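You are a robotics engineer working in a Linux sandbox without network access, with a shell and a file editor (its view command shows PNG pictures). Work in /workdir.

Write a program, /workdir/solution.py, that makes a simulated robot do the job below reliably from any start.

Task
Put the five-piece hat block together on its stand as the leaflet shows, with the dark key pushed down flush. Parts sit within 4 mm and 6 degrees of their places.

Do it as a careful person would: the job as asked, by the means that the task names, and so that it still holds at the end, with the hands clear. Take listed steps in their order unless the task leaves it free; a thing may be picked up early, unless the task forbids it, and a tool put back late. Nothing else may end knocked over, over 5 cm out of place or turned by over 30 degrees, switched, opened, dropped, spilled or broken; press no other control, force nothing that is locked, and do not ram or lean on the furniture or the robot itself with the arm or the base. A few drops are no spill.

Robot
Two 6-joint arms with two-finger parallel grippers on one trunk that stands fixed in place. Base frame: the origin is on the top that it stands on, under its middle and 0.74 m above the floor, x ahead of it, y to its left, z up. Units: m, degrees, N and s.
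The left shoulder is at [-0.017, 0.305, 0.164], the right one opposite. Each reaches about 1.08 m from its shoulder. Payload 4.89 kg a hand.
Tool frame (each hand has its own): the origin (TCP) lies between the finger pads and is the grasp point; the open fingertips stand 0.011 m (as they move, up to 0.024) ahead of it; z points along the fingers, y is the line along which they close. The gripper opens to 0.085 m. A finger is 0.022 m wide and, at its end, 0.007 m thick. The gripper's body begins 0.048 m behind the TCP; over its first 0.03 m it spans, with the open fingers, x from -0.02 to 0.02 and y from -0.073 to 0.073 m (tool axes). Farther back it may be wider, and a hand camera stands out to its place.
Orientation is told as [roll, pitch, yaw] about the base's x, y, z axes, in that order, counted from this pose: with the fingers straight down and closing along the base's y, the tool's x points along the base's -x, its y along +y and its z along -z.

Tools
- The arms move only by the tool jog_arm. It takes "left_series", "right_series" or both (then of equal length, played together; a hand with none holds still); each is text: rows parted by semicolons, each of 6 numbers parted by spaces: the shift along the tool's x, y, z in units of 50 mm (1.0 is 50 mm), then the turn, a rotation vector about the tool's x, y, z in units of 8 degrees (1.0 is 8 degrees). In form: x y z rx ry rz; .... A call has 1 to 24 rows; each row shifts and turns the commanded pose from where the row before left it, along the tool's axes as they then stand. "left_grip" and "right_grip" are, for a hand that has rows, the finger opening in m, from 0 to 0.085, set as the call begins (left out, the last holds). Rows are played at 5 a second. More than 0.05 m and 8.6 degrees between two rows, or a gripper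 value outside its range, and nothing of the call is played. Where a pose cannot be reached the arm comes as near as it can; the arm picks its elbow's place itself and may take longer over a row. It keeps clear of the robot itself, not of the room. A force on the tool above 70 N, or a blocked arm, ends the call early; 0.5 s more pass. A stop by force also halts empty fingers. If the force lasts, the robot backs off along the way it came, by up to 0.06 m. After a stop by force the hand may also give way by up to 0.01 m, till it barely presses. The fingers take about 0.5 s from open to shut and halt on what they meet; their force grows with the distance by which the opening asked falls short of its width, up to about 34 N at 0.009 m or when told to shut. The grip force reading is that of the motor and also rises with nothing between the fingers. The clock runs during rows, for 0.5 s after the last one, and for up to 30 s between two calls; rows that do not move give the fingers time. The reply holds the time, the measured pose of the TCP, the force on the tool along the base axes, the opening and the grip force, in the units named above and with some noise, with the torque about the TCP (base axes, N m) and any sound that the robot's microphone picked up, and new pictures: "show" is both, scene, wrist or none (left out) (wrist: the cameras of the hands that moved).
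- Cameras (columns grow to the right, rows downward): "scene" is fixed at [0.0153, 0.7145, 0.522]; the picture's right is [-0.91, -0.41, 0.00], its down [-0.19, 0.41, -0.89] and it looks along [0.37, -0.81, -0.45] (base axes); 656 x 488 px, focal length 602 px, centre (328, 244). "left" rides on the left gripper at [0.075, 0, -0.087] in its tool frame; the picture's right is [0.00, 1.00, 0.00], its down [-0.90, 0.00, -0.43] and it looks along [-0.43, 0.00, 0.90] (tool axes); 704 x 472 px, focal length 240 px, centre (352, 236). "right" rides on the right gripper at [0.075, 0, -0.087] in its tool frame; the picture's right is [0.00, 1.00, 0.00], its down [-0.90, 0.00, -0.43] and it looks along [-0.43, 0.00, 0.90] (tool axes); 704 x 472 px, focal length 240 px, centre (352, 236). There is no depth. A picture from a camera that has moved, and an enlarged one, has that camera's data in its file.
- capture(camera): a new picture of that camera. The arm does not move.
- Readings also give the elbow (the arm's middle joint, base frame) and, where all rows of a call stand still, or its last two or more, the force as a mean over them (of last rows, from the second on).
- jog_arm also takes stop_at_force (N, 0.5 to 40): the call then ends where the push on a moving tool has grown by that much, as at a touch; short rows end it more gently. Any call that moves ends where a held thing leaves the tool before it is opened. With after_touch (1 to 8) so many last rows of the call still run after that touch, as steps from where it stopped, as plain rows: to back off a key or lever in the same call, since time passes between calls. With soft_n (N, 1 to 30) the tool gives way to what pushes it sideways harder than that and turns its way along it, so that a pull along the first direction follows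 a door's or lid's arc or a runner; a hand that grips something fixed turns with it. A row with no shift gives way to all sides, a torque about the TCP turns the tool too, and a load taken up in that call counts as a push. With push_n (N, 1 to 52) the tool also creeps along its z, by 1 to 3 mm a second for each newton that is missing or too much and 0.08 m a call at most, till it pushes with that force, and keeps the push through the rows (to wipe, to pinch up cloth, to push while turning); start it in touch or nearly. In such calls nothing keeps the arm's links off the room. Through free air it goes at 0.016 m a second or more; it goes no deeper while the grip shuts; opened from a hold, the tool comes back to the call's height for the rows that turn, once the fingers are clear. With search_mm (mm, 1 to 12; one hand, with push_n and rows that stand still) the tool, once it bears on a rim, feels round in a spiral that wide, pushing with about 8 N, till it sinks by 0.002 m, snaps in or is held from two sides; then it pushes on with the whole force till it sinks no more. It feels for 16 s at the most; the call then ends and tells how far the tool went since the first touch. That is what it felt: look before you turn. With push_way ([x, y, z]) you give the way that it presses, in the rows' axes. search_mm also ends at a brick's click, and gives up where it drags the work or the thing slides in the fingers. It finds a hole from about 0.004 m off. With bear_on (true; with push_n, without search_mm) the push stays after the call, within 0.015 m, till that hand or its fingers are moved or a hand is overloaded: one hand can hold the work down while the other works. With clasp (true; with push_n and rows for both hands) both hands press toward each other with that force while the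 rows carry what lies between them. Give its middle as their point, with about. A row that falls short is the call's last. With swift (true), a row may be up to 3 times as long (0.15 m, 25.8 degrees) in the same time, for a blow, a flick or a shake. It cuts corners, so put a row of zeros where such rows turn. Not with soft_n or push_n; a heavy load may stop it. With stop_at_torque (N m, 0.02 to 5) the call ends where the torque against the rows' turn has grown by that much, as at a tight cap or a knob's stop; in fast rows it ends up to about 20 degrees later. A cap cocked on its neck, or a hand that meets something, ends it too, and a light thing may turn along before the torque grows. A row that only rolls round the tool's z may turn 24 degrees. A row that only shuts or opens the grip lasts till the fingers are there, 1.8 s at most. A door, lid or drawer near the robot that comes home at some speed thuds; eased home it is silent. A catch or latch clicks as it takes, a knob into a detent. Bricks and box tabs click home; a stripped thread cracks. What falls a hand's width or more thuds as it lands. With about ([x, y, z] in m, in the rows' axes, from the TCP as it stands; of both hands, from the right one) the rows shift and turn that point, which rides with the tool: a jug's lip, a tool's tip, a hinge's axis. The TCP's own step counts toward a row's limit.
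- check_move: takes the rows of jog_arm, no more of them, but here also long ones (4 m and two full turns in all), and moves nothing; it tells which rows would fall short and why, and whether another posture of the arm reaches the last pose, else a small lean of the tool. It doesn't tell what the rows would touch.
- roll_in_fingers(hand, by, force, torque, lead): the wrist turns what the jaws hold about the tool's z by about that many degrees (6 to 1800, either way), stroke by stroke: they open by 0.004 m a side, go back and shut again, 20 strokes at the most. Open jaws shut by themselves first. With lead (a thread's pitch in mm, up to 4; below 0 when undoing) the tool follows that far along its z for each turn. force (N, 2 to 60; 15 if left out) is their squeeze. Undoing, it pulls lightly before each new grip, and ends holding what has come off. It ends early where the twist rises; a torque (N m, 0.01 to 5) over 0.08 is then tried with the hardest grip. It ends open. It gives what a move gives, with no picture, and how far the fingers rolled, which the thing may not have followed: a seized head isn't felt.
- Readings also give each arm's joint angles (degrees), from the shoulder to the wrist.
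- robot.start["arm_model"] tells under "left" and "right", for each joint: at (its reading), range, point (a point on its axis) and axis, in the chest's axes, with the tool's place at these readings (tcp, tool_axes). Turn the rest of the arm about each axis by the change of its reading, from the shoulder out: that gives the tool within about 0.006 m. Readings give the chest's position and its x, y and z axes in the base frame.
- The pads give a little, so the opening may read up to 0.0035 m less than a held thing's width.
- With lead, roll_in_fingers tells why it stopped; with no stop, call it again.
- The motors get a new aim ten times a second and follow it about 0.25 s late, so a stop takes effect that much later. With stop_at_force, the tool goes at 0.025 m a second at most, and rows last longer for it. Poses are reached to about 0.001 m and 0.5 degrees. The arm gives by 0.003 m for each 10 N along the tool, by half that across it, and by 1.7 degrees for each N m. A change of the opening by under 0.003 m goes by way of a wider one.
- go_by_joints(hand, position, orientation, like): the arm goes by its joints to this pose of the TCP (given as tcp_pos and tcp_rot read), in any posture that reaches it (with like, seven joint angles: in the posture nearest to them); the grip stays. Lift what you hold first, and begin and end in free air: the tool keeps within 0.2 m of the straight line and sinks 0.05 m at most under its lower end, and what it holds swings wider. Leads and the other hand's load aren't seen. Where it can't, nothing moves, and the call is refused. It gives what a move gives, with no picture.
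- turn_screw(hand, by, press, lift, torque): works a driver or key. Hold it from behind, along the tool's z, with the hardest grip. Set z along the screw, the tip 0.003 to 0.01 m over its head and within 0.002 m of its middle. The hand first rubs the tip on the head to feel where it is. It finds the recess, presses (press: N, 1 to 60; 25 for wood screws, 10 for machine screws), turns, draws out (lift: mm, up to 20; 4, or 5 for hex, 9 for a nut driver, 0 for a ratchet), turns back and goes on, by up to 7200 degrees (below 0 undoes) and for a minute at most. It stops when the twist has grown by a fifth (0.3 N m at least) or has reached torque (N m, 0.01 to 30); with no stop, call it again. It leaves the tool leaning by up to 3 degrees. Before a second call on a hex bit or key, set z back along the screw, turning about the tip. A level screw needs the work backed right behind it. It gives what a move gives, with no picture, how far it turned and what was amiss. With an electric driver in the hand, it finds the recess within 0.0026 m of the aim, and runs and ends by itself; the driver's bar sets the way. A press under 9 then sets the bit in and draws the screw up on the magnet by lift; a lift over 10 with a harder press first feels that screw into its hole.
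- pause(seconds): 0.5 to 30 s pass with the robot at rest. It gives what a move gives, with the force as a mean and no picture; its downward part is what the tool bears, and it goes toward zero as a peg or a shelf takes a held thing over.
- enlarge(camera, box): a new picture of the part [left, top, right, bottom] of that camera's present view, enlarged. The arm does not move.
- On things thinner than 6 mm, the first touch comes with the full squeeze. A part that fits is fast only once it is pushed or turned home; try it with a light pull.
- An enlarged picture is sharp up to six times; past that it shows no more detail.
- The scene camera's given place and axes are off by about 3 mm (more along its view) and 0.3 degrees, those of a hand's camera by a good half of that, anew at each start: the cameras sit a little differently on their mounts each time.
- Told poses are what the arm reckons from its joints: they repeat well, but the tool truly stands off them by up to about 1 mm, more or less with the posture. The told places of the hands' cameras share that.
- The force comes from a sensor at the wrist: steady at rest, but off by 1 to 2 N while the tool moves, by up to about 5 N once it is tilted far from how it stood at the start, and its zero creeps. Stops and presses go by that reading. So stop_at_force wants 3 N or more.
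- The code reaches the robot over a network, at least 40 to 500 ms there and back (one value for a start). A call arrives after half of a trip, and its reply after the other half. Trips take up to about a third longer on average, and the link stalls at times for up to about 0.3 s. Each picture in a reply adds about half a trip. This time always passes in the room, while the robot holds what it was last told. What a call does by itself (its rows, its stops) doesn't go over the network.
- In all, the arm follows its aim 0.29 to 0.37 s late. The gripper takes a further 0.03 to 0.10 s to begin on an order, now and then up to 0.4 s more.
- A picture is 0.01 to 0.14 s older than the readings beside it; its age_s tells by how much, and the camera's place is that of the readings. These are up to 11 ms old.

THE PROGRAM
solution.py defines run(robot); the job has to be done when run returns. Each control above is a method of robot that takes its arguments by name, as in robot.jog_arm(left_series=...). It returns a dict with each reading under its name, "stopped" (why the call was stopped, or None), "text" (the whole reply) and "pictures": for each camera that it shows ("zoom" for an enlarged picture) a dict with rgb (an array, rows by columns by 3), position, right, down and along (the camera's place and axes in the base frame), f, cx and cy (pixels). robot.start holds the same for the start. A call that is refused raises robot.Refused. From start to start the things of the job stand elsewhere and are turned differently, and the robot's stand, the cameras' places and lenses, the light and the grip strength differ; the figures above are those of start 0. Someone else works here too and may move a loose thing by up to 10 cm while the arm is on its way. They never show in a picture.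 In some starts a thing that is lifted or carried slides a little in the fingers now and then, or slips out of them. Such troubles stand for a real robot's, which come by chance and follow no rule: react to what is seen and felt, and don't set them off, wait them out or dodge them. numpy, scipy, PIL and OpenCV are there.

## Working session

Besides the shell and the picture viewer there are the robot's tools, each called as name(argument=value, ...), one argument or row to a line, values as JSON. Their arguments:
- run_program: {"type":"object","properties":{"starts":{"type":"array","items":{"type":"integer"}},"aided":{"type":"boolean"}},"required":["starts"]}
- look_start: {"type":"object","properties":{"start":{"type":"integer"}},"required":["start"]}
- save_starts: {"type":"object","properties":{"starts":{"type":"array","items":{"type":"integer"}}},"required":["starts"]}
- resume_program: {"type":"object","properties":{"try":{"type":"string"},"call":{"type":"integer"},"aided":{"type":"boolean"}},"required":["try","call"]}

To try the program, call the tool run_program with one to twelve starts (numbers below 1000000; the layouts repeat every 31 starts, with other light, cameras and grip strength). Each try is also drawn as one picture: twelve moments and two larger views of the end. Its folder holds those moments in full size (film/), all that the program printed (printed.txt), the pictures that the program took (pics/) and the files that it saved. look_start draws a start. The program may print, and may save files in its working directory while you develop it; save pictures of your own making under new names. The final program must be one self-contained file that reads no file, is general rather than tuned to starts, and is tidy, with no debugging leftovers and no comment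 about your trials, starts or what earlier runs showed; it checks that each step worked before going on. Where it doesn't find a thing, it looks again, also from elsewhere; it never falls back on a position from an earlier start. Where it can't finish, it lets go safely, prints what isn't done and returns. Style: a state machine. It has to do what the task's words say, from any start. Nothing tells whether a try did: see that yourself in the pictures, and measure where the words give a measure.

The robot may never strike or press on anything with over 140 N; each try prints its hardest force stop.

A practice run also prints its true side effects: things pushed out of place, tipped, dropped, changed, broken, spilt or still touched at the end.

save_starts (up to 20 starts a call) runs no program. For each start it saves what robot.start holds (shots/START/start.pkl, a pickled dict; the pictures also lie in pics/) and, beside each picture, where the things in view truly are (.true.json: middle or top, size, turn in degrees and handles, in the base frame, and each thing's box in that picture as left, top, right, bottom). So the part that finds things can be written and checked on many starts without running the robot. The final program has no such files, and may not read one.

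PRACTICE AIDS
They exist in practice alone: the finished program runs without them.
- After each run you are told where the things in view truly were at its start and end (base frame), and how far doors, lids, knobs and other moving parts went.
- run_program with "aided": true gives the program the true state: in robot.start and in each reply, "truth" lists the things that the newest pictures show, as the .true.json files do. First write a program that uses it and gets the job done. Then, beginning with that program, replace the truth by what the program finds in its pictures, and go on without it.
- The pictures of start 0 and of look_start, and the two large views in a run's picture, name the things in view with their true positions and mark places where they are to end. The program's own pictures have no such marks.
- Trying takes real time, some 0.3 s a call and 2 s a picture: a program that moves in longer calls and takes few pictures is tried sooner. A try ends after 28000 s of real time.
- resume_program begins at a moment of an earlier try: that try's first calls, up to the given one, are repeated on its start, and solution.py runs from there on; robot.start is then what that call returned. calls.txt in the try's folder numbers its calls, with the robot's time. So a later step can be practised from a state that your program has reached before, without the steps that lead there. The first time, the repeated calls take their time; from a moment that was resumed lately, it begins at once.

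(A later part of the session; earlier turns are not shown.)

```bash
cd /workdir && ls && wc -l src/*.py && cat build.py && cat src/a_head.py src/b_shapes.py
```

```text
build.py
cj.py
dev
ds.py
ed.py
fake.py
fix.json
lg.sh
lib.py
m1.py
m10.py
m11.py
m2.py
m3.py
m4.py
m5.py
m6.py
m7.py
m8.py
m9.py
meas.py
mkfix.py
mont.py
o1.txt
o2.txt
pics
runs
sf.py
shots
solution.py
src
src_v1
start0
t1.py
t2.py
t3.py
t4.py
t5.py
t6.py
t7.py
t8.py
tab.py
tools.py
v
why.py
   93 src/a_head.py
  220 src/b_shapes.py
  141 src/c_arm.py
   58 src/d_view.py
  251 src/e_find.py
  311 src/f_cell.py
  263 src/g_plan.py
  489 src/h_job.py
 1826 total
import sys,glob
# build.py [dev files...] -> solution.py ; lib.py always holds the plain concatenation
src=''.join(open(f).read() for f in sorted(glob.glob('/workdir/src/*.py')))
open('/workdir/lib.py','w').write(src)
if sys.argv[1:]!=['lib']:
    open('/workdir/solution.py','w').write(src+''.join('\n\n'+open(f).read() for f in sys.argv[1:]))
"""Assembles the five-piece hat block on its stand.

The leaflet's order is: brass peg, oval collar, two short pieces, two long pieces, dark key.
Things are found by fitting edge models to the hand cameras' pictures, every motion is checked
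against a model of both arms and of the table, and the job itself is the state machine in Job.
Lengths are in metres and angles in degrees, unless a line says otherwise. Poses are 4x4 matrices.
"""
import itertools
from contextlib import contextmanager
from dataclasses import dataclass

import cv2
import numpy as np
from scipy.linalg import block_diag
from scipy.spatial import ConvexHull
from scipy.spatial.distance import cdist
from scipy.spatial.transform import Rotation

MM = 0.001
UP = np.array([0.0, 0.0, 1.0])
HANDS = ("left", "right")


# ---------------------------------------------------------------------------------------------
# Poses
# ---------------------------------------------------------------------------------------------

def pose_of(place=(0, 0, 0), axes=None):
    pose = np.eye(4)
    pose[:3, 3] = place
    if axes is not None:
        pose[:3, :3] = axes
    return pose


def shift(x=0.0, y=0.0, z=0.0):
    return pose_of((x, y, z))


def turn(order, *angles):
    return pose_of(axes=Rotation.from_euler(order, np.squeeze(angles), degrees=True).as_matrix())


def inverse(pose):
    return pose_of(-pose[:3, :3].T @ pose[:3, 3], pose[:3, :3].T)


def apply(pose, points):
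    return np.asarray(points) @ pose[:3, :3].T + pose[:3, 3]


def unit(vectors):
    return vectors / (np.linalg.norm(vectors, axis=-1, keepdims=True) + 1e-12)


def dot(a, b):
    return (a * b).sum(-1)


def nudged(pose, twist, pivot):
    """The pose shifted by twist[:3] and turned about the pivot by twist[3:] (radians)."""
    axes = cv2.Rodrigues(np.asarray(twist[3:], float))[0]
    return pose_of(pivot + twist[:3] - axes @ pivot, axes) @ pose


def twist_between(start, end, point=(0, 0, 0)):
    """The shift of a point of the frame, and the frame's turn (radians), from start to end."""
    spin = Rotation.from_matrix(end[:3, :3] @ start[:3, :3].T).as_rotvec()
    return np.r_[apply(end, point) - apply(start, point), spin]


def gap(start, end, point=(0, 0, 0)):
    """Distance and angle between two poses."""
    twist = twist_between(start, end, point)
    return np.linalg.norm(twist[:3]), np.degrees(np.linalg.norm(twist[3:]))


def straight(start, end, steps):
    """Poses on the straight way from start (left out) to end."""
    twist = twist_between(start, end)
    return [nudged(start, twist * k / steps, start[:3, 3]) for k in range(1, steps + 1)]


def tilt_of(pose):
    return np.degrees(np.arccos(np.clip(pose[2, 2], -1, 1)))


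def heading_of(pose):
    return np.degrees(np.arctan2(pose[1, 0], pose[0, 0]))


FINGERS_DOWN = turn("y", 180)


# ---------------------------------------------------------------------------------------------
# Shapes
# ---------------------------------------------------------------------------------------------

def sphere_directions(count):
    height = 1 - (2 * np.arange(count) + 1) / count
    angle = np.arange(count) * np.pi * (3 - 5 ** 0.5)
    radius = np.sqrt(1 - height ** 2)
    return np.stack([radius * np.cos(angle), radius * np.sin(angle), height], 1)


class Solid:
    """A convex body, as the planes that bound it."""

    def __init__(self, corners_mm):
        corners = np.reshape(corners_mm, (-1, 3)) * MM
        hull = ConvexHull(corners)
        faces = unit(np.unique(np.round(hull.equations[:, :3], 3), axis=0))
        self.normals = np.vstack([faces, sphere_directions(60)]).astype(np.float32)
        self.offsets = (corners @ self.normals.T).max(0).astype(np.float32)
        self.faces = len(faces)
        self.centre = (corners.min(0) + corners.max(0)) / 2
        self.radius = np.linalg.norm(corners - self.centre, axis=1).max()

    def distance(self, points):
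        return (points.astype(np.float32) @ self.normals.T - self.offsets).max(1)

    def hides(self, points, eye):
        """Which of the points have the body between them and the eye."""
        rays = unit(eye - points)
        offset = self.centre - points
        along = dot(offset, rays).clip(0)
        hidden = np.linalg.norm(offset - rays * along[:, None], axis=1) < self.radius
        if hidden.any():
            normals = self.normals[:self.faces].T
            room = self.offsets[:self.faces] - 0.4 * MM - points[hidden] @ normals
            rate = rays[hidden] @ normals
            reach = room / np.where(np.abs(rate) < 1e-9, 1e-9, rate)
            enter = np.where(rate < -1e-9, reach, 0).max(1)
            hidden[hidden] = enter < np.where(rate >= -1e-9, reach, np.inf).min(1)
        return hidden


class Shape:
    """A body skinned over a stack of anticlockwise rings (mm), with points along its edges.

    rests: the turns that lay it on a side on which it can lie; twins: the turns that leave it
    looking the same.
    """

    def __init__(self, name, rings, solids, rests=(), twins=(), spacing=2.5, hides_itself=False):
        rings = np.array(rings, float) * MM
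        self.name, self.spacing, self.hides_itself = name, spacing * MM, hides_itself
        self.solids = [Solid(corners) for corners in solids]
        self.rests, self.twins = [np.eye(4), *rests], [np.eye(4), *twins]
        corners = rings.reshape(-1, 3)
        self.corners = corners[ConvexHull(corners).vertices]
        self.centre = (corners.min(0) + corners.max(0)) / 2
        self.radius = np.linalg.norm(corners - self.centre, axis=1).max()
        self.height = corners[:, 2].max()

        beside = np.roll(rings, -1, 1)
        faces = unit(np.cross(beside[1:] - rings[:-1], rings[1:] - beside[:-1]))
        lid = np.broadcast_to(UP, faces[:1].shape)
        below, above = (faces[-1:], faces[:1]) if np.allclose(rings[0], rings[-1]) else (-lid, lid)
        skin = np.concatenate([below, faces, above])
        start, end, first, second = (np.vstack([a.reshape(-1, 3), b.reshape(-1, 3)]) for a, b in (
            (rings, rings[:-1]), (beside, rings[1:]), (skin[1:], np.roll(faces, 1, 1)), (skin[:-1], faces)))
        length = np.linalg.norm(end - start, axis=1) * (dot(first, second) < 0.99999)
        total = np.cumsum(length)
        marks = np.arange(spacing * MM / 2, total[-1], spacing * MM)
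        edge = np.searchsorted(total, marks)
        self.tangents = unit(end - start)[edge]
        self.points = end[edge] - self.tangents * (total[edge] - marks)[:, None]
        self.first, self.second = first[edge], second[edge]
        self.sharp = dot(self.first, self.second) < np.cos(np.radians(32))
        self.convex = dot(np.cross(self.first, self.second), self.tangents) > 0
        # Edges that run close together look like one, so each counts for less.
        close = (cdist(self.points, self.points) < 4.5 * MM) & (np.abs(self.tangents @ self.tangents.T) > 0.9) & self.sharp
        self.showing = np.where(self.sharp, 1 / (close.sum(1) * spacing / 9).clip(1), self.convex * 1.0)
        grid = np.mgrid[tuple(slice(a, b, 0.008) for a, b in zip(corners.min(0), corners.max(0)))].reshape(3, -1).T
        depth = np.min([solid.distance(grid) for solid in self.solids], 0)
        surface = np.vstack([self.points, grid[(depth < 1e-4) & (depth > -0.008)]])
        self.skin = surface[np.unique(np.round(surface / 0.018), axis=0, return_index=True)[1]]

    def edges_seen_from(self, eye):
        """Indices of the edge points that show as outline or crease from the eye."""
        rays = eye - self.points
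        first, second = dot(self.first, rays) > 0, dot(self.second, rays) > 0
        seen = np.flatnonzero((self.convex & (first != second)) | (self.sharp & first & second))
        for solid in self.solids if self.hides_itself else ():
            seen = seen[~solid.hides(self.points[seen], eye)]
        return seen


def oval(a, b, z, count=48):
    angle = np.arange(count) * 2 * np.pi / count
    return np.stack([a * np.cos(angle), b * np.sin(angle), np.full(count, z)], 1)


def oblong(a, b, z):
    return np.array([(a, -b, z), (a, b, z), (-a, b, z), (-a, -b, z)], float)


# The crown is an oval of 94 by 80 mm half-axes that narrows upward: (height in mm, scale).
CROWN = ((0, 0.982), (1.6, 1), (28, 0.997), (50, 0.986), (70, 0.968), (85.8, 0.934), (96.8, 0.885),
         (103.9, 0.82), (108.3, 0.73), (110, 0.61))
HALF_TURN = turn("z", 180)


def make_short():
    rings = []
    for z, scale in CROWN:
        arc = [(94 * np.sqrt(scale ** 2 - (y / 80) ** 2), y, z) for y in np.linspace(-21.5, 21.5, 5)]
        rings.append([*arc, (32, 21.5, z), (32, -21.5, z)])
    return Shape("short piece", rings, [rings], rests=[turn("x", 90), turn("x", -90), turn("y", -90), turn("y", 87)])


def make_long():
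    def ring(z, scale, count):
        angle = np.linspace(-1, 1, count) * np.arccos(22 / (80 * scale))
        return [(-94 * scale * np.sin(a), 80 * scale * np.cos(a), z) for a in angle]

    rings = [ring(z, scale, 21) + [(-7, 22, z), (-7, 28, z), (7, 28, z), (7, 22, z)] for z, scale in CROWN]
    solid = [ring(*CROWN[k], 9) for k in (0, 3, 5, 7, 9)]
    return Shape("long piece", rings, [solid], rests=[turn("x", 90), turn("x", -88)])


def make_key():
    def ring(z, inset, rib):
        a, b, c = 31.5 - inset, 21.5 - inset, 27 - inset
        half = [(a, -b), (a, b), (rib, b), (rib, c), (-rib, c), (-rib, b)]
        return [(side * x, side * y, z) for side in (1, -1) for x, y in half]

    rings = np.array([ring(0, 3, 6), ring(8, 0, 6), ring(109.3, 0, 6), ring(110, 0.6, 5.4)])
    return Shape("key", rings, [rings[:, [0, 1, 6, 7]], rings[:, [3, 4, 9, 10]]], twins=[HALF_TURN], hides_itself=True,
                 rests=[turn("y", 90), turn("x", 90)])


def make_peg():
    rings = [oval(r, r, z, 20) for r, z in ((6.5, 0), (8, 1.5), (8, 46.5), (6.5, 48))]
    return Shape("peg", rings, [rings], rests=[turn("y", 90), turn("y", 62)], twins=[shift(z=0.048) @ turn("x", 180)], spacing=1.5)


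def make_collar():
    rings = np.array([oval(95 + d, 81 + d, z) for d, z in ((0, 0), (12, 0), (12, 22), (10, 24), (2, 24), (0, 22), (0, 0))])
    solids = [rings[:, np.arange(k, k + 4) % 48] for k in range(0, 48, 3)]
    return Shape("collar", rings, solids, twins=[HALF_TURN], spacing=4)


def make_stand():
    steps = ((34, 0), (34, 18), (29, 24), (0, 24), (0, 28), (-2, 30))
    rings = np.array([oval(94 + d, 80 + d, z) for d, z in steps] + [oval(8.5, 8.5, 30), oval(8.5, 8.5, 29.9)])
    return Shape("stand", rings, [rings[:3, ::2], rings[3:6, ::2]], twins=[HALF_TURN], spacing=4, hides_itself=True)


def make_leaflet():
    rings = [[(x + 3, -210, z), (x + 3, 210, z), (x, 210, z), (x, -210, z)] for x, z in ((-95, 2), (57, 264))]
    return Shape("leaflet", rings, [np.vstack([*rings, oblong(97, 210, 0)])], spacing=8)


def make_board(name, a, b, *fittings):
    rings = [oblong(a, b, 0), oblong(a, b, 8), oblong(a - 8, b - 8, 8), oblong(a - 8, b - 8, 7.7)]
    return Shape(name, rings, [rings[:2], *fittings], twins=[HALF_TURN], spacing=10)


SHORT, LONG, KEY, PEG = make_short(), make_long(), make_key(), make_peg()
COLLAR, STAND, LEAFLET = make_collar(), make_stand(), make_leaflet()
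PIECE_BOARD = make_board("piece board", 145, 140)
COLLAR_BOARD = make_board("collar board", 135, 120, [oblong(15, 15, 8), oblong(15, 15, 20)])
FLAT_ON_TABLE = (LEAFLET, STAND, PIECE_BOARD, COLLAR_BOARD)
PLATEAU, RIM, HOLE_FLOOR, BOARD = 0.030, 0.024, 0.006, 0.008


@dataclass(eq=False)
class Part:
    shape: Shape
    pose: np.ndarray = None
    seat: np.ndarray = None     # its pose on the stand, once it has been put there
    last_seen: np.ndarray = None

    @property
    def centre(self):
        return apply(self.pose, self.shape.centre)

    @property
    def lowest(self):
        return apply(self.pose, self.shape.corners)[:, 2].min()

    def lose(self):
        self.last_seen, self.pose, self.seat = self.pose @ pose_of(self.shape.centre), None, None

    def like(self, other, distance, angle):
        """Whether another part of this shape stands in about the same way at about the same place."""
        if np.linalg.norm(self.centre - other.centre) > distance:
            return False
        if self.shape is PEG:
            return abs(self.pose[:3, 2] @ other.pose[:3, 2]) > np.cos(np.radians(angle))
        return min(gap(self.pose @ twin, other.pose)[1] for twin in self.shape.twins) < angle

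    def distance(self, points, radii=0.0, within=0.05):
        """The least distance of some balls from the part, or `within` if none is nearer."""
        local, radii = apply(inverse(self.pose), points), np.broadcast_to(radii, len(points))
        near = np.linalg.norm(local - self.shape.centre, axis=1) - radii < self.shape.radius + within
        local, radii, least = local[near], radii[near], within
        for solid in self.shape.solids:
            near = np.linalg.norm(local - solid.centre, axis=1) - radii < solid.radius + least
            if near.any():
                least = min(least, (solid.distance(local[near]) - radii[near]).min())
        return least

    def hides(self, points, eye):
        back = inverse(self.pose)
        local, eye = apply(back, points), apply(back, eye)
        hidden = np.zeros(len(points), bool)
        for solid in self.shape.solids:
            hidden |= solid.hides(local, eye)
        return hidden
```

```bash
cd /workdir && cat src/c_arm.py src/d_view.py
```

```text
# ---------------------------------------------------------------------------------------------
# The arms: kinematics, and their bodies as balls (rows of x, y, z, radius)
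# ---------------------------------------------------------------------------------------------

UPPER_ARM, FOREARM, WRIST_SIDE, WRIST_LINK, TOOL_LENGTH = 0.425, 0.392, 0.134, 0.100, 0.2424
SHOULDER = np.array([0.06, -0.42, 0.164])       # of the right arm; the left is its mirror image
JOINT_LOW = np.array([-165, -90, 12, -60, 22, -174])
JOINT_HIGH = np.array([165, 107, 160, 265, 158, 174])
TRUNK_BALLS = 15                                # so many of an arm's first balls are its base and shoulder
WIDE_OPEN = 0.085
HAND_PICTURE = np.array([704, 472])
CAMERA = pose_of((0.075, 0, -0.087), np.array([(0, 1, 0), (-0.9026, 0, -0.4305), (-0.4305, 0, 0.9026)]).T)


def ball_row(start, end, radius, count):
    return np.c_[np.linspace(start, end, count), np.full(count, radius)]


MAST = np.vstack([ball_row((0, 0, 0.02), (0, 0, 0.06), 0.047, 2),
                  ball_row((-0.1, -0.014, 0.102), (0.06, -0.014, 0.102), 0.017, 11),
                  ball_row((-0.1, 0.014, 0.102), (0.06, 0.014, 0.102), 0.017, 11),
                  ball_row((0, 0, 0.11), (-0.18, 0, 0.8), 0.022, 27), [(-0.14, 0, 0.93, 0.11)]])


def fingertip(width):
    """How far the fingertips stand ahead of the TCP at this opening."""
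    return np.sqrt(0.057 ** 2 - (width / 2 - 0.006) ** 2) - 0.0326


def hand_balls(width):
    """The gripper in the tool frame. The last two balls are its camera."""
    y, z, rows = width / 2 / MM, fingertip(width) / MM, []
    rows.append(ball_row((-7, y + 3.5, z - 4), (7, y + 3.5, z - 4), 4, 3))
    for x in (-1, 1):
        rows.append(ball_row((4.5 * x, y + 6.8, z - 12), (4.5 * x, y + 6.8, z - 39), 6.8, 4))
        rows.append(ball_row((6 * x, y + 9, z - 47), (6 * x, y + 25, z - 51), 8.5, 2))
        rows.append(ball_row((5 * x, y + 27, z - 60), (5 * x, 57 + y / 5, -66 - 0.55 * y), 8.5, 4))
        rows.append(ball_row((11 * x, y + 2, z - 56), (11 * x, 13, -82), 8, 4))
        rows.append(np.array([(5 * x, 10, -62, 14), (0, 24, -82, 21), (16 * x, 16, -110, 17)]))
    half = np.vstack(rows)
    rest = [(0, 0, -128, 40), (0, 0, -155, 42), (-41, 0, -94, 18), (-41, 0, -112, 18), (55, 0, -113, 10), (81, 0, -99, 25)]
    return np.vstack([half, half * (1, -1, 1, 1), rest]) * MM


class Kinematics:
    """One arm, elbow up. Joint angles come as rows of six."""

    def __init__(self, hand):
        self.mirror = np.array([1.0, -1.0 if hand == "left" else 1.0, 1.0])
        self.flip = np.outer(np.r_[self.mirror, 1], np.r_[self.mirror, 1])

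    @staticmethod
    def links(joints):
        q = np.radians(np.atleast_2d(joints)).T[..., None]
        out = np.cos(q[0]) * (1, 0, 0) + np.sin(q[0]) * (0, 1, 0)
        side = np.cross(UP, out)
        elbow = SHOULDER + UPPER_ARM * (np.sin(q[1]) * out + np.cos(q[1]) * UP)
        wrist = elbow + FOREARM * (np.sin(q[1] + q[2]) * out + np.cos(q[1] + q[2]) * UP)
        dip = q[1] + q[2] - q[3]
        link = np.cos(dip) * out - np.sin(dip) * UP
        z = np.cos(q[4]) * side - np.sin(q[4]) * (np.sin(dip) * out + np.cos(dip) * UP)
        x = -np.cos(q[5]) * link - np.sin(q[5]) * np.cross(z, link)
        return out, side, elbow, wrist, link, x, z

    def tool(self, joints):
        _, side, _, wrist, link, x, z = self.links(joints)
        poses = np.tile(np.eye(4), (len(z), 1, 1))
        poses[:, :3] = np.stack([x, np.cross(z, x), z, wrist + WRIST_SIDE * side + WRIST_LINK * link + TOOL_LENGTH * z], 2)
        return poses * self.flip

    def joints(self, poses):
        """Joint angles for tool poses; NaN where the arm cannot get there."""
        poses = np.reshape(poses, (-1, 4, 4)) * self.flip
        x, z = poses[:, :3, 0], poses[:, :3, 2]
        centre = poses[:, :3, 3] - TOOL_LENGTH * z - SHOULDER
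        with np.errstate(invalid="ignore"):
            q0 = np.arctan2(centre[:, 1], centre[:, 0]) - np.arcsin(WRIST_SIDE / np.hypot(centre[:, 0], centre[:, 1]))
            out = np.stack([np.cos(q0), np.sin(q0), 0 * q0], 1)
            dip = np.arctan2(-dot(z, out), -z[:, 2])
            link = np.cos(dip)[:, None] * out - np.sin(dip)[:, None] * UP
            far, high = dot(centre - WRIST_LINK * link, out), centre[:, 2] - WRIST_LINK * link[:, 2]
            q2 = np.arccos((far ** 2 + high ** 2 - UPPER_ARM ** 2 - FOREARM ** 2) / (2 * UPPER_ARM * FOREARM))
            q1 = np.arctan2(far, high) - np.arctan2(FOREARM * np.sin(q2), UPPER_ARM + FOREARM * np.cos(q2))
            q4 = np.arccos(dot(z, np.cross(UP, out)))
            q5 = np.arctan2(-dot(np.cross(z, link), x), -dot(link, x))
        return np.degrees(np.stack([q0, q1, q2, q1 + q2 - dip, q4, q5], 1))

    def allows(self, joints):
        """Which rows are within the joints' ranges, with the wrist ahead of where the first joint could flip."""
        out, _, _, wrist, link, _, _ = self.links(joints)
        ahead = dot(wrist + WRIST_LINK * link - SHOULDER, out)
        return ((joints > JOINT_LOW) & (joints < JOINT_HIGH)).all(-1) & (ahead > 0.07)

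    def body(self, joints, bulky=False):
        """Balls of the arm for each row of joints: (base and shoulder, upper arm, forearm and wrist).

        bulky: as far out as the arm bumps into things, which is farther than it looks.
        """
        out, side, elbow, wrist, link, _, z = self.links(joints)
        shoulder = SHOULDER + 0 * side
        centre = wrist + WRIST_SIDE * side + WRIST_LINK * link
        more = 0.018 * bulky

        def row(start, end, radius, count):
            places = np.linspace(start, end, count, axis=1) * self.mirror
            return np.concatenate([places, np.full((*places.shape[:2], 1), radius)], 2)

        root = [row(shoulder - 0.15 * UP, shoulder - 0.15 * UP, 0.077, 1),
                row(shoulder - 0.09 * UP, shoulder + 0.02 * UP, 0.063 + more, 4),
                row(shoulder + 0.04 * side, shoulder + 0.155 * side, 0.061 + more / 2, 7)]
        upper = [row(shoulder + 0.138 * side, elbow + 0.138 * side, 0.088 if bulky else 0.056, 12),
                 row(elbow, elbow + 0.16 * side, 0.062 + more, 4)]
        outer = [row(0.85 * elbow + 0.15 * wrist, wrist, 0.046 + more, 9),
                 row(wrist - 0.02 * side, wrist + WRIST_SIDE * side, 0.046 + more, 5),
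                 row(centre - 0.13 * link, centre, 0.046 + more, 4),
                 row(centre - 0.03 * z, centre + 0.065 * z, 0.045 + more, 4)]
        return tuple(np.concatenate(rows, 1) for rows in (root, upper, outer))


def carried_balls(poses, balls):
    """Balls given in the tool frame, at each of the tool's poses."""
    poses = np.reshape(poses, (-1, 4, 4))
    places = balls[:, :3] @ poses[:, :3, :3].transpose(0, 2, 1) + poses[:, None, :3, 3]
    return np.concatenate([places, np.broadcast_to(balls[:, 3:], (*places.shape[:2], 1))], 2)


def lowest_of(balls):
    return (balls[..., 2] - balls[..., 3]).min()


def ball_gap(some, others, within=0.05):
    """The least distance between two sets of balls, or `within` if none is nearer."""
    for _ in range(2):
        low, high = (others[:, :3] - others[:, 3:]).min(0) - within, (others[:, :3] + others[:, 3:]).max(0) + within
        near = some[((some[:, :3] + some[:, 3:] > low) & (some[:, :3] - some[:, 3:] < high)).all(1)]
        if not len(near):
            return within
        some, others = others, near
    return min(within, (cdist(some[:, :3], others[:, :3]) - some[:, 3:] - others[:, 3]).min())



# ---------------------------------------------------------------------------------------------
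# Pictures
# ---------------------------------------------------------------------------------------------

class View:
    """One picture, with its camera's pose and the robot's own depth in it."""

    def __init__(self, picture, robot_balls):
        axes = np.array([picture["right"], picture["down"], picture["along"]]).T
        self.pose = pose_of(picture["position"], Rotation.from_matrix(axes).as_matrix())
        self.focal, self.middle = picture["f"], np.array([picture["cx"], picture["cy"]]) - 0.5
        self.rgb = np.ascontiguousarray(picture["rgb"])
        self.size = np.array(self.rgb.shape[1::-1])

        # Brass stands out by its yellowness. Edges are kept as doubled angles, so that both senses are one.
        smooth = cv2.GaussianBlur(self.rgb.astype(np.float32), (0, 0), 0.7 + self.focal / 3000)
        self.yellow = (smooth[..., 1] - smooth[..., 2]) / (smooth[..., 1] + 20)
        layers = np.dstack([np.sqrt(smooth + 4), 8 * self.yellow])
        across, down = cv2.Sobel(layers, -1, 1, 0, scale=1 / 8), cv2.Sobel(layers, -1, 0, 1, scale=1 / 8)
        self.edges = np.dstack([(across ** 2 - down ** 2).mean(2), (2 * across * down).mean(2)])
        self.edges /= max(0.15, 2.2 * np.median(np.linalg.norm(self.edges, axis=2)) ** 0.5) ** 2

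        pixels = np.stack(np.meshgrid(*(np.arange(0, n, 4) + 1.5 for n in self.size)), -1)
        rays = unit(np.dstack([(pixels - self.middle) / self.focal, np.ones(pixels.shape[:2])])).astype(np.float32)
        self.robot_depth = np.full(pixels.shape[:2], np.inf, np.float32)
        for centre, radius in zip(apply(inverse(self.pose), robot_balls[:, :3]), robot_balls[:, 3] + 1.5 * MM):
            if centre[2] > 0 and centre @ centre > radius ** 2:
                covered = rays @ centre.astype(np.float32) > np.sqrt(centre @ centre - radius ** 2)
                self.robot_depth[covered] = np.minimum(self.robot_depth[covered], np.linalg.norm(centre) - radius)

    @property
    def eye(self):
        return self.pose[:3, 3]

    def project(self, points):
        local = apply(inverse(self.pose), points)
        return self.middle + self.focal * local[..., :2] / local[..., 2:].clip(1e-3)

    def shows(self, points):
        """Which of the points are in the picture and not behind the robot."""
        pixels = self.project(points)
        cells = pixels.clip(0, self.size - 1).astype(int) // 4
        inside = ((pixels > 3) & (pixels < self.size - 4)).all(-1)
        return inside & (self.robot_depth[cells[..., 1], cells[..., 0]] > np.linalg.norm(points - self.eye, axis=-1))

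    def ridges(self):
        """The edge field thinned to lines and saturated."""
        power = np.linalg.norm(self.edges, axis=2)
        angle = np.arctan2(self.edges[..., 1], self.edges[..., 0]) / 2
        u, v = np.meshgrid(*(np.arange(n, dtype=np.float32) for n in self.size))
        sides = [sample(power, u + k * np.cos(angle), v + k * np.sin(angle)) for k in (1, -1)]
        return self.edges * ((power >= np.maximum(*sides)) * power / (power ** 2 + 2))[..., None]


def sample(image, u, v):
    return cv2.remap(image, u.astype(np.float32, copy=False), v.astype(np.float32, copy=False), cv2.INTER_LINEAR)
```

```bash
cd /workdir && cat src/e_find.py
```

```text
# ---------------------------------------------------------------------------------------------
# Finding and measuring things
# ---------------------------------------------------------------------------------------------

# How far a thing may be from where it is thought to be: mm along x, y, z and degrees about them.
FREE, KNOWN, SEATED = (20, 20, 10, 10, 10, 20), (4, 4, 1, 0.5, 0.5, 3), (2, 2, 0.5, 0.3, 0.3, 2)
FLAT, STILL = (20, 20, 0.1, 0.03, 0.03, 20), (4, 4, 0.1, 0.03, 0.03, 1)
IN_FINGERS = (1.2, 0.6, 3, 1.5, 2, 0.8)


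def visible_edges(part, view, others):
    """Indices of the part's edge points that nothing hides in the view."""
    seen = part.shape.edges_seen_from(apply(inverse(part.pose), view.eye))
    seen = seen[view.shows(apply(part.pose, part.shape.points[seen]))]
    for other in others:
        if other is not part and other.pose is not None and len(seen):
            seen = seen[~other.hides(apply(part.pose, part.shape.points[seen]), view.eye)]
    return seen


def match_edges(part, seen, view, camera, reach):
    """For edge points of the part, the best picture edge across each within about the reach.

    Returns the points, the direction in space in which each is measured, how far the picture edge
    lies that way, the size of a pixel there and a weight from 0 to 1.
    """
    points = apply(part.pose, part.shape.points[seen])
    local = apply(inverse(camera), points)
    tangents = part.shape.tangents[seen] @ (camera[:3, :3].T @ part.pose[:3, :3]).T
    plane = np.cross(local, tangents)
    facing = np.linalg.norm(plane, axis=1) / np.linalg.norm(local, axis=1)
    normals = unit(plane[:, :2])
    pixel = local[:, 2] / view.focal * np.linalg.norm(plane[:, :2], axis=1) / (np.linalg.norm(plane, axis=1) + 1e-12) + 1e-9
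    spread = np.hypot(reach / pixel, 0.5).clip(0, 20)[:, None]
    steps = np.arange(-1, 1.001, 1 / np.ceil(4 * np.median(spread) + 3)) * (2 * np.median(spread) + 1.5)
    u, v = (view.middle + view.focal * local[:, :2] / local[:, 2:]).T[..., None] + normals.T[..., None] * steps
    field = sample(view.edges, u, v)
    power = field[..., 0] * (normals[:, :1] ** 2 - normals[:, 1:] ** 2) + field[..., 1] * 2 * normals[:, :1] * normals[:, 1:]
    aligned = (power / (np.linalg.norm(field, axis=2) + 1e-6)).clip(0)[:, 1:-1]
    before, here, after = power[:, :-2], power[:, 1:-1], power[:, 2:]
    offsets = steps[1:-1] + (steps[1] - steps[0]) * ((after - before) / (2 * (2 * here - before - after) + 1e-6)).clip(-0.5, 0.5)
    weights = ((here >= before) & (here > after)) * aligned ** 2 * here.clip(0) / (here.clip(0) + 1) * np.exp(-0.5 * (offsets / spread) ** 2)
    best = np.arange(len(seen)), weights.argmax(1)
    directions = unit(plane) @ camera[:3, :3].T * np.sign(dot(plane[:, :2], normals))[:, None]
    return points, directions, offsets[best] * pixel, pixel, weights[best], facing


def fit(freedom, views, others=(), reaches=(8, 6, 4, 3, 2, 1.5, 1, 0.7, 0.5), riders=()):
    """Move parts till their edges lie on those of the pictures; the cameras may give a little too.

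    freedom maps each part to how far it may be off: (x, y, z in mm, turns about x, y, z), along
    the base's axes or along those given after it. The riders move as one with the last part.
    Returns for each part the share of its edges in view that the pictures confirm, and how many
    metres of edge are in view.
    """
    parts, starts = list(freedom), [part.pose for part in freedom]
    bodies = [*enumerate(parts), *((len(parts) - 1, rider) for rider in riders)]
    scale = np.array([MM] * 3 + [np.radians(1)] * 3)
    priors = []
    for spread, *axes in freedom.values():
        frame = np.kron(np.eye(2), axes[0][:3, :3] if axes else np.eye(3))
        priors.append(frame @ np.diag((scale * spread) ** -2.0) @ frame.T)
    priors += [np.diag((scale * (1.5, 1.5, 1.5, 0.2, 0.2, 0.2)) ** -2.0)] * len(views)
    cameras, seen = [view.pose for view in views], {}
    for step, reach in enumerate(reaches):
        matrix = block_diag(*priors)
        pull = matrix @ np.concatenate([twist_between(part.pose, start, part.shape.centre) for part, start in zip(parts, starts)]
                                       + [twist_between(camera, view.pose) for camera, view in zip(cameras, views)])
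        found = np.zeros((len(parts), 2))
        pivots = [part.centre for part in parts]
        for (i, part), (k, view) in itertools.product(bodies, enumerate(views)):
            if step % 3 == 0:
                seen[part, k] = visible_edges(part, view, {*parts, *others})
            edges = seen[part, k]
            if len(edges) < 4:
                continue
            points, directions, offsets, pixel, weights, facing = match_edges(part, edges, view, cameras[k], reach * MM)
            lengths = part.shape.spacing * part.shape.showing[edges] * facing * np.minimum(1, 1.5 * MM / pixel)
            found[i] += lengths @ weights, lengths.sum()
            weights = weights * lengths / 0.008 / ((0.4 * pixel) ** 2 + (0.3 * MM) ** 2 + (0.3 * reach * MM) ** 2)
            rows = np.c_[directions, np.cross(points - pivots[i], directions), -directions, np.cross(directions, points - view.eye)]
            slots = np.r_[6 * i + np.arange(6), 6 * (len(parts) + k) + np.arange(6)]
            matrix[np.ix_(slots, slots)] += rows.T @ (rows * weights[:, None])
            pull[slots] += rows.T @ (weights * offsets)
        twists = np.linalg.solve(matrix, pull).reshape(-1, 6)
        for i, part in bodies:
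            part.pose = nudged(part.pose, twists[i], pivots[i])
        cameras = [nudged(camera, twist, camera[:3, 3]) for camera, twist in zip(cameras, twists[len(parts):])]
    return {part: (shown / (length + 0.02), length) for part, (shown, length) in zip(parts, found)}


def hanging(tool):
    """The frame at the TCP whose y axis is that of the fingers and whose z axis points down."""
    across = unit(np.cross(tool[:3, 1], -UP))
    return pose_of(tool[:3, 3], np.stack([across, tool[:3, 1], np.cross(across, tool[:3, 1])], 1))


def slid_pose(part, tool, view, others):
    """The pose of a held part: as before, unless the view clearly shows that it has slid."""
    frame, others, ranked = hanging(tool), [other for other in others if other is not part], []
    for x, z, angle in itertools.product((0, -8, 8), (0, 10, 20), (0, -12, 12)):
        start = frame @ shift(x * MM, 0, z * MM) @ turn("y", angle) @ inverse(frame) @ part.pose
        trial = Part(part.shape, start)
        share, _ = fit({trial: (IN_FINGERS, frame)}, [view], others, (6, 5, 4, 3, 2, 1.5, 1, 0.7))[trial]
        distance, angle = gap(part.pose, trial.pose, apply(inverse(part.pose), tool[:3, 3]))
        ranked.append((share - 2 * distance - 0.002 * angle - 0.06 * bool(ranked), trial.pose if ranked else start))
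    return max(ranked, key=lambda entry: entry[0])[1]


def colour_of(part, views, others):
    """The redness and the yellowness of what the pictures show where the part should be."""
    inner = apply(part.pose, part.shape.centre + 0.5 * (part.shape.skin - part.shape.centre))
    colours = [np.full((1, 3), 128)]
    for view in views:
        points = inner[view.shows(inner)]
        for other in others:
            points = points[~other.hides(points, view.eye)]
        pixels = view.project(points).round().astype(int)
        colours.append(view.rgb[pixels[:, 1], pixels[:, 0]])
    red, green, blue = np.vstack(colours).T
    return np.median((red - green) / (red - blue + 1).clip(1)), np.median((green - blue) / (green + 20))


class Search:
    """Looks for a shape anywhere in a region, in every way that it can stand or lie."""

    def __init__(self, views, known):
        self.views, self.known, self.random = views, known, np.random.default_rng(0)
        self.ridges, self.masks, self.maps = [], [], {}
        for view in views:
            mask = cv2.resize(np.uint8(np.isinf(view.robot_depth)), view.size, interpolation=cv2.INTER_NEAREST)
            ridges = view.ridges()
            for part in known:
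                corners = apply(inverse(view.pose) @ part.pose, part.shape.corners)
                if part.shape.height > 0.04 and corners[:, 2].min() > 0.01:
                    outline = cv2.convexHull(np.int32(view.project(apply(part.pose, part.shape.corners)).clip(-5000, 5000)))
                    cv2.fillConvexPoly(mask, outline, 0)
                    cv2.polylines(mask, [outline], True, 0, 2)
                seen = visible_edges(part, view, ())
                ends = part.shape.points[seen, None] + part.shape.tangents[seen, None] * part.shape.spacing * np.array([[-0.6], [0.6]])
                claimed = cv2.polylines(np.zeros_like(mask), np.int32(view.project(apply(part.pose, ends)).round()), False, 1, 4)
                ridges[claimed > 0] *= 0.2
            self.ridges.append(ridges * mask[..., None])
            self.masks.append(mask.astype(np.float32))

    def blurred(self, k, tolerance):
        if (k, tolerance) not in self.maps:
            view = self.views[k]
            sigma = max(0.8, tolerance * view.focal / (1.1 * view.eye[2]))
            field = cv2.GaussianBlur(self.ridges[k], (0, 0), sigma) * sigma * 2.5
            field /= np.linalg.norm(field, axis=2, keepdims=True).clip(0.8)
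            self.maps[k, tolerance] = np.dstack([field * self.masks[k][..., None], self.masks[k]]).astype(np.float32)
        return self.maps[k, tolerance]

    def support(self, shape, turns, places, tolerance, count):
        """For each pose, the share of the shape's edges that have picture edges near them."""
        some = np.searchsorted(np.cumsum(shape.showing), (np.arange(count) + self.random.random(count)) / count * shape.showing.sum())
        points, tangents, first, second = (np.float32(a[some]) for a in (shape.points, shape.tangents, shape.first, shape.second))
        found, shown = np.zeros((2, len(places)))
        for k, view in enumerate(self.views):
            within = np.flatnonzero(view.shows(places + turns @ shape.centre) | (shape.radius > 0.1))
            for batch in np.array_split(within, len(within) // 500 + 1) if len(within) else ():
                eyes = np.float32(np.einsum("nij,ni->nj", turns[batch], view.eye - places[batch]))
                front, back = eyes @ first.T > dot(first, points), eyes @ second.T > dot(second, points)
                seen = (shape.convex[some] & (front != back)) | (shape.sharp[some] & front & back)
                axes = np.float32(view.pose[:3, :3].T @ turns[batch]).transpose(1, 0, 2)
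                x, y, z = axes @ points.T + np.float32(apply(inverse(view.pose), places[batch])).T[..., None]
                dx, dy, dz = axes @ tangents.T
                z = 1 / z.clip(0.02)
                x, y = x * z, y * z
                dx, dy = dx - x * dz, dy - y * dz
                middle = np.float32(view.middle)
                field = sample(self.blurred(k, tolerance), x * float(view.focal) + middle[0], y * float(view.focal) + middle[1])
                along = (field[..., 0] * (dy * dy - dx * dx) - 2 * field[..., 1] * dx * dy) / (dx * dx + dy * dy + 1e-9)
                worth = np.minimum(1, (view.focal * z[:, 0] / 600) ** 2) / seen.sum(1).clip(4)
                found[batch] += (along * seen).sum(1) * worth
                shown[batch] += (field[..., 2] * seen).sum(1) * worth
        return found / (shown + 1)

    def brass(self, shape, turns, places, tolerance, count):
        """For each pose of the peg, how much its axis shows the colour of brass."""
        points = places[:, None] + turns[:, None, :, 2] * np.linspace(0.1, 0.9, 5)[:, None] * shape.height
        found, shown = np.zeros((2, len(places)))
        for view, mask in zip(self.views, self.masks):
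            brass = cv2.GaussianBlur((view.yellow * 4 - 1.4).clip(0, 1) * mask, (0, 0), 0.4 * tolerance * view.focal / view.eye[2])
            for batch in np.array_split(np.arange(len(places)), len(places) // 20000 + 1):
                pixels = view.project(points[batch])
                found[batch] += sample(brass, pixels[..., 0], pixels[..., 1]).mean(1)
                shown[batch] += sample(mask, pixels[..., 0], pixels[..., 1]).mean(1)
        return found / (shown + 1)

    def candidates(self, shape, low, high, wanted):
        grid = float(np.clip(shape.radius / 3.5, 0.008, 0.018))
        spots = np.mgrid[low[0]:high[0]:grid, low[1]:high[1]:grid].reshape(2, -1).T
        ground = np.full(len(spots), BOARD / 2)
        for stand in (thing for thing in self.known if thing.shape is STAND and shape not in FLAT_ON_TABLE):
            ground[STAND.solids[0].distance(apply(inverse(stand.pose), np.c_[spots, ground])) < 0] = PLATEAU
        turns, places = [], []
        for rest in shape.rests:
            corners = apply(rest, shape.corners - shape.centre)
            twinned = any(abs((rest @ twin @ rest.T)[0, 0] + 1) < 0.01 and (rest @ twin @ rest.T)[2, 2] > 0.99 for twin in shape.twins)
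            for heading in np.arange(0, 180 if twinned else 360, 360 if shape is PEG and rest[2, 2] > 0.9 else 20):
                axes = (turn("z", heading) @ rest)[:3, :3]
                turns.append(np.broadcast_to(axes, (len(spots), 3, 3)))
                places.append(np.c_[spots, ground - corners[:, 2].min()] - axes @ shape.centre)
        turns, places = np.concatenate(turns), np.concatenate(places)
        for tolerance, count, keep, brood in ((0.008, 40, 3000, 4), (0.008, 100, 1500, 6), (0.005, 100, 800, 8), (0.005, 120, 400, 10),
                                              (0.003, 140, 300, 10), (0.003, 140, 300, 0)):
            score = (self.brass if shape is PEG else self.support)(shape, turns, places, tolerance, count)
            centres = places + turns @ shape.centre
            order = np.argsort(-score)[:20 * keep]
            cells = np.round(centres[order, :2] / 0.03) @ (1, 1000)
            sort = np.argsort(cells, kind="stable")
            rank = np.empty(len(order))
            rank[sort] = np.arange(len(order)) - np.searchsorted(cells[sort], cells[sort])
            order = order[rank < keep / 25][:keep]
            turns, centres = turns[order], centres[order]
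            if brood:
                wobble = self.random.normal(size=(brood, len(order), 6)) * (np.arange(brood) > 0)[:, None, None]
                wobble = wobble.reshape(-1, 6) * tolerance * np.r_[0.6, 0.6, 0.3, np.array([0.3, 0.3, 0.7]) / shape.radius]
                turns = Rotation.from_rotvec(wobble[:, 3:]).as_matrix() @ np.tile(turns, (brood, 1, 1))
                centres = np.tile(centres, (brood, 1)) + wobble[:, :3]
            places = centres - turns @ shape.centre
        best = []
        for axes, place in zip(turns, places):
            part = Part(shape, pose_of(place, axes))
            if len(best) < wanted and not any(part.like(other, 0.015, 25) for other in best):
                best.append(part)
        return best

    def best(self, shape, low, high):
        """The pose at which the shape is seen most surely, and how surely, from 0 to 1."""
        found, most = None, 0.0
        for part in self.candidates(shape, low, high, 8):
            if shape in FLAT_ON_TABLE:
                part.pose = pose_of(part.pose[:3, 3] * (1, 1, 0)) @ turn("z", heading_of(part.pose))
            share, length = fit({part: (FLAT if shape in FLAT_ON_TABLE else FREE,)}, self.views, self.known)[part]
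            merit = share * length / (length + 6 * shape.radius)
            if merit > most and self.plausible(part):
                found, most = part.pose, merit
        return found, most

    def plausible(self, part):
        """Whether it has the right colour, rests on something and is not inside another thing."""
        skin = apply(part.pose, part.shape.skin)
        nearest = min((other.distance(skin) for other in self.known), default=1)
        red, yellow = colour_of(part, self.views, self.known)
        coloured = {PEG: yellow > 0.36, KEY: red - yellow > 0.2, SHORT: red - yellow < 0.22, LONG: red - yellow < 0.22}
        return coloured.get(part.shape, True) and nearest > -0.009 and -0.008 < part.lowest and min(nearest, part.lowest) < 0.012
```

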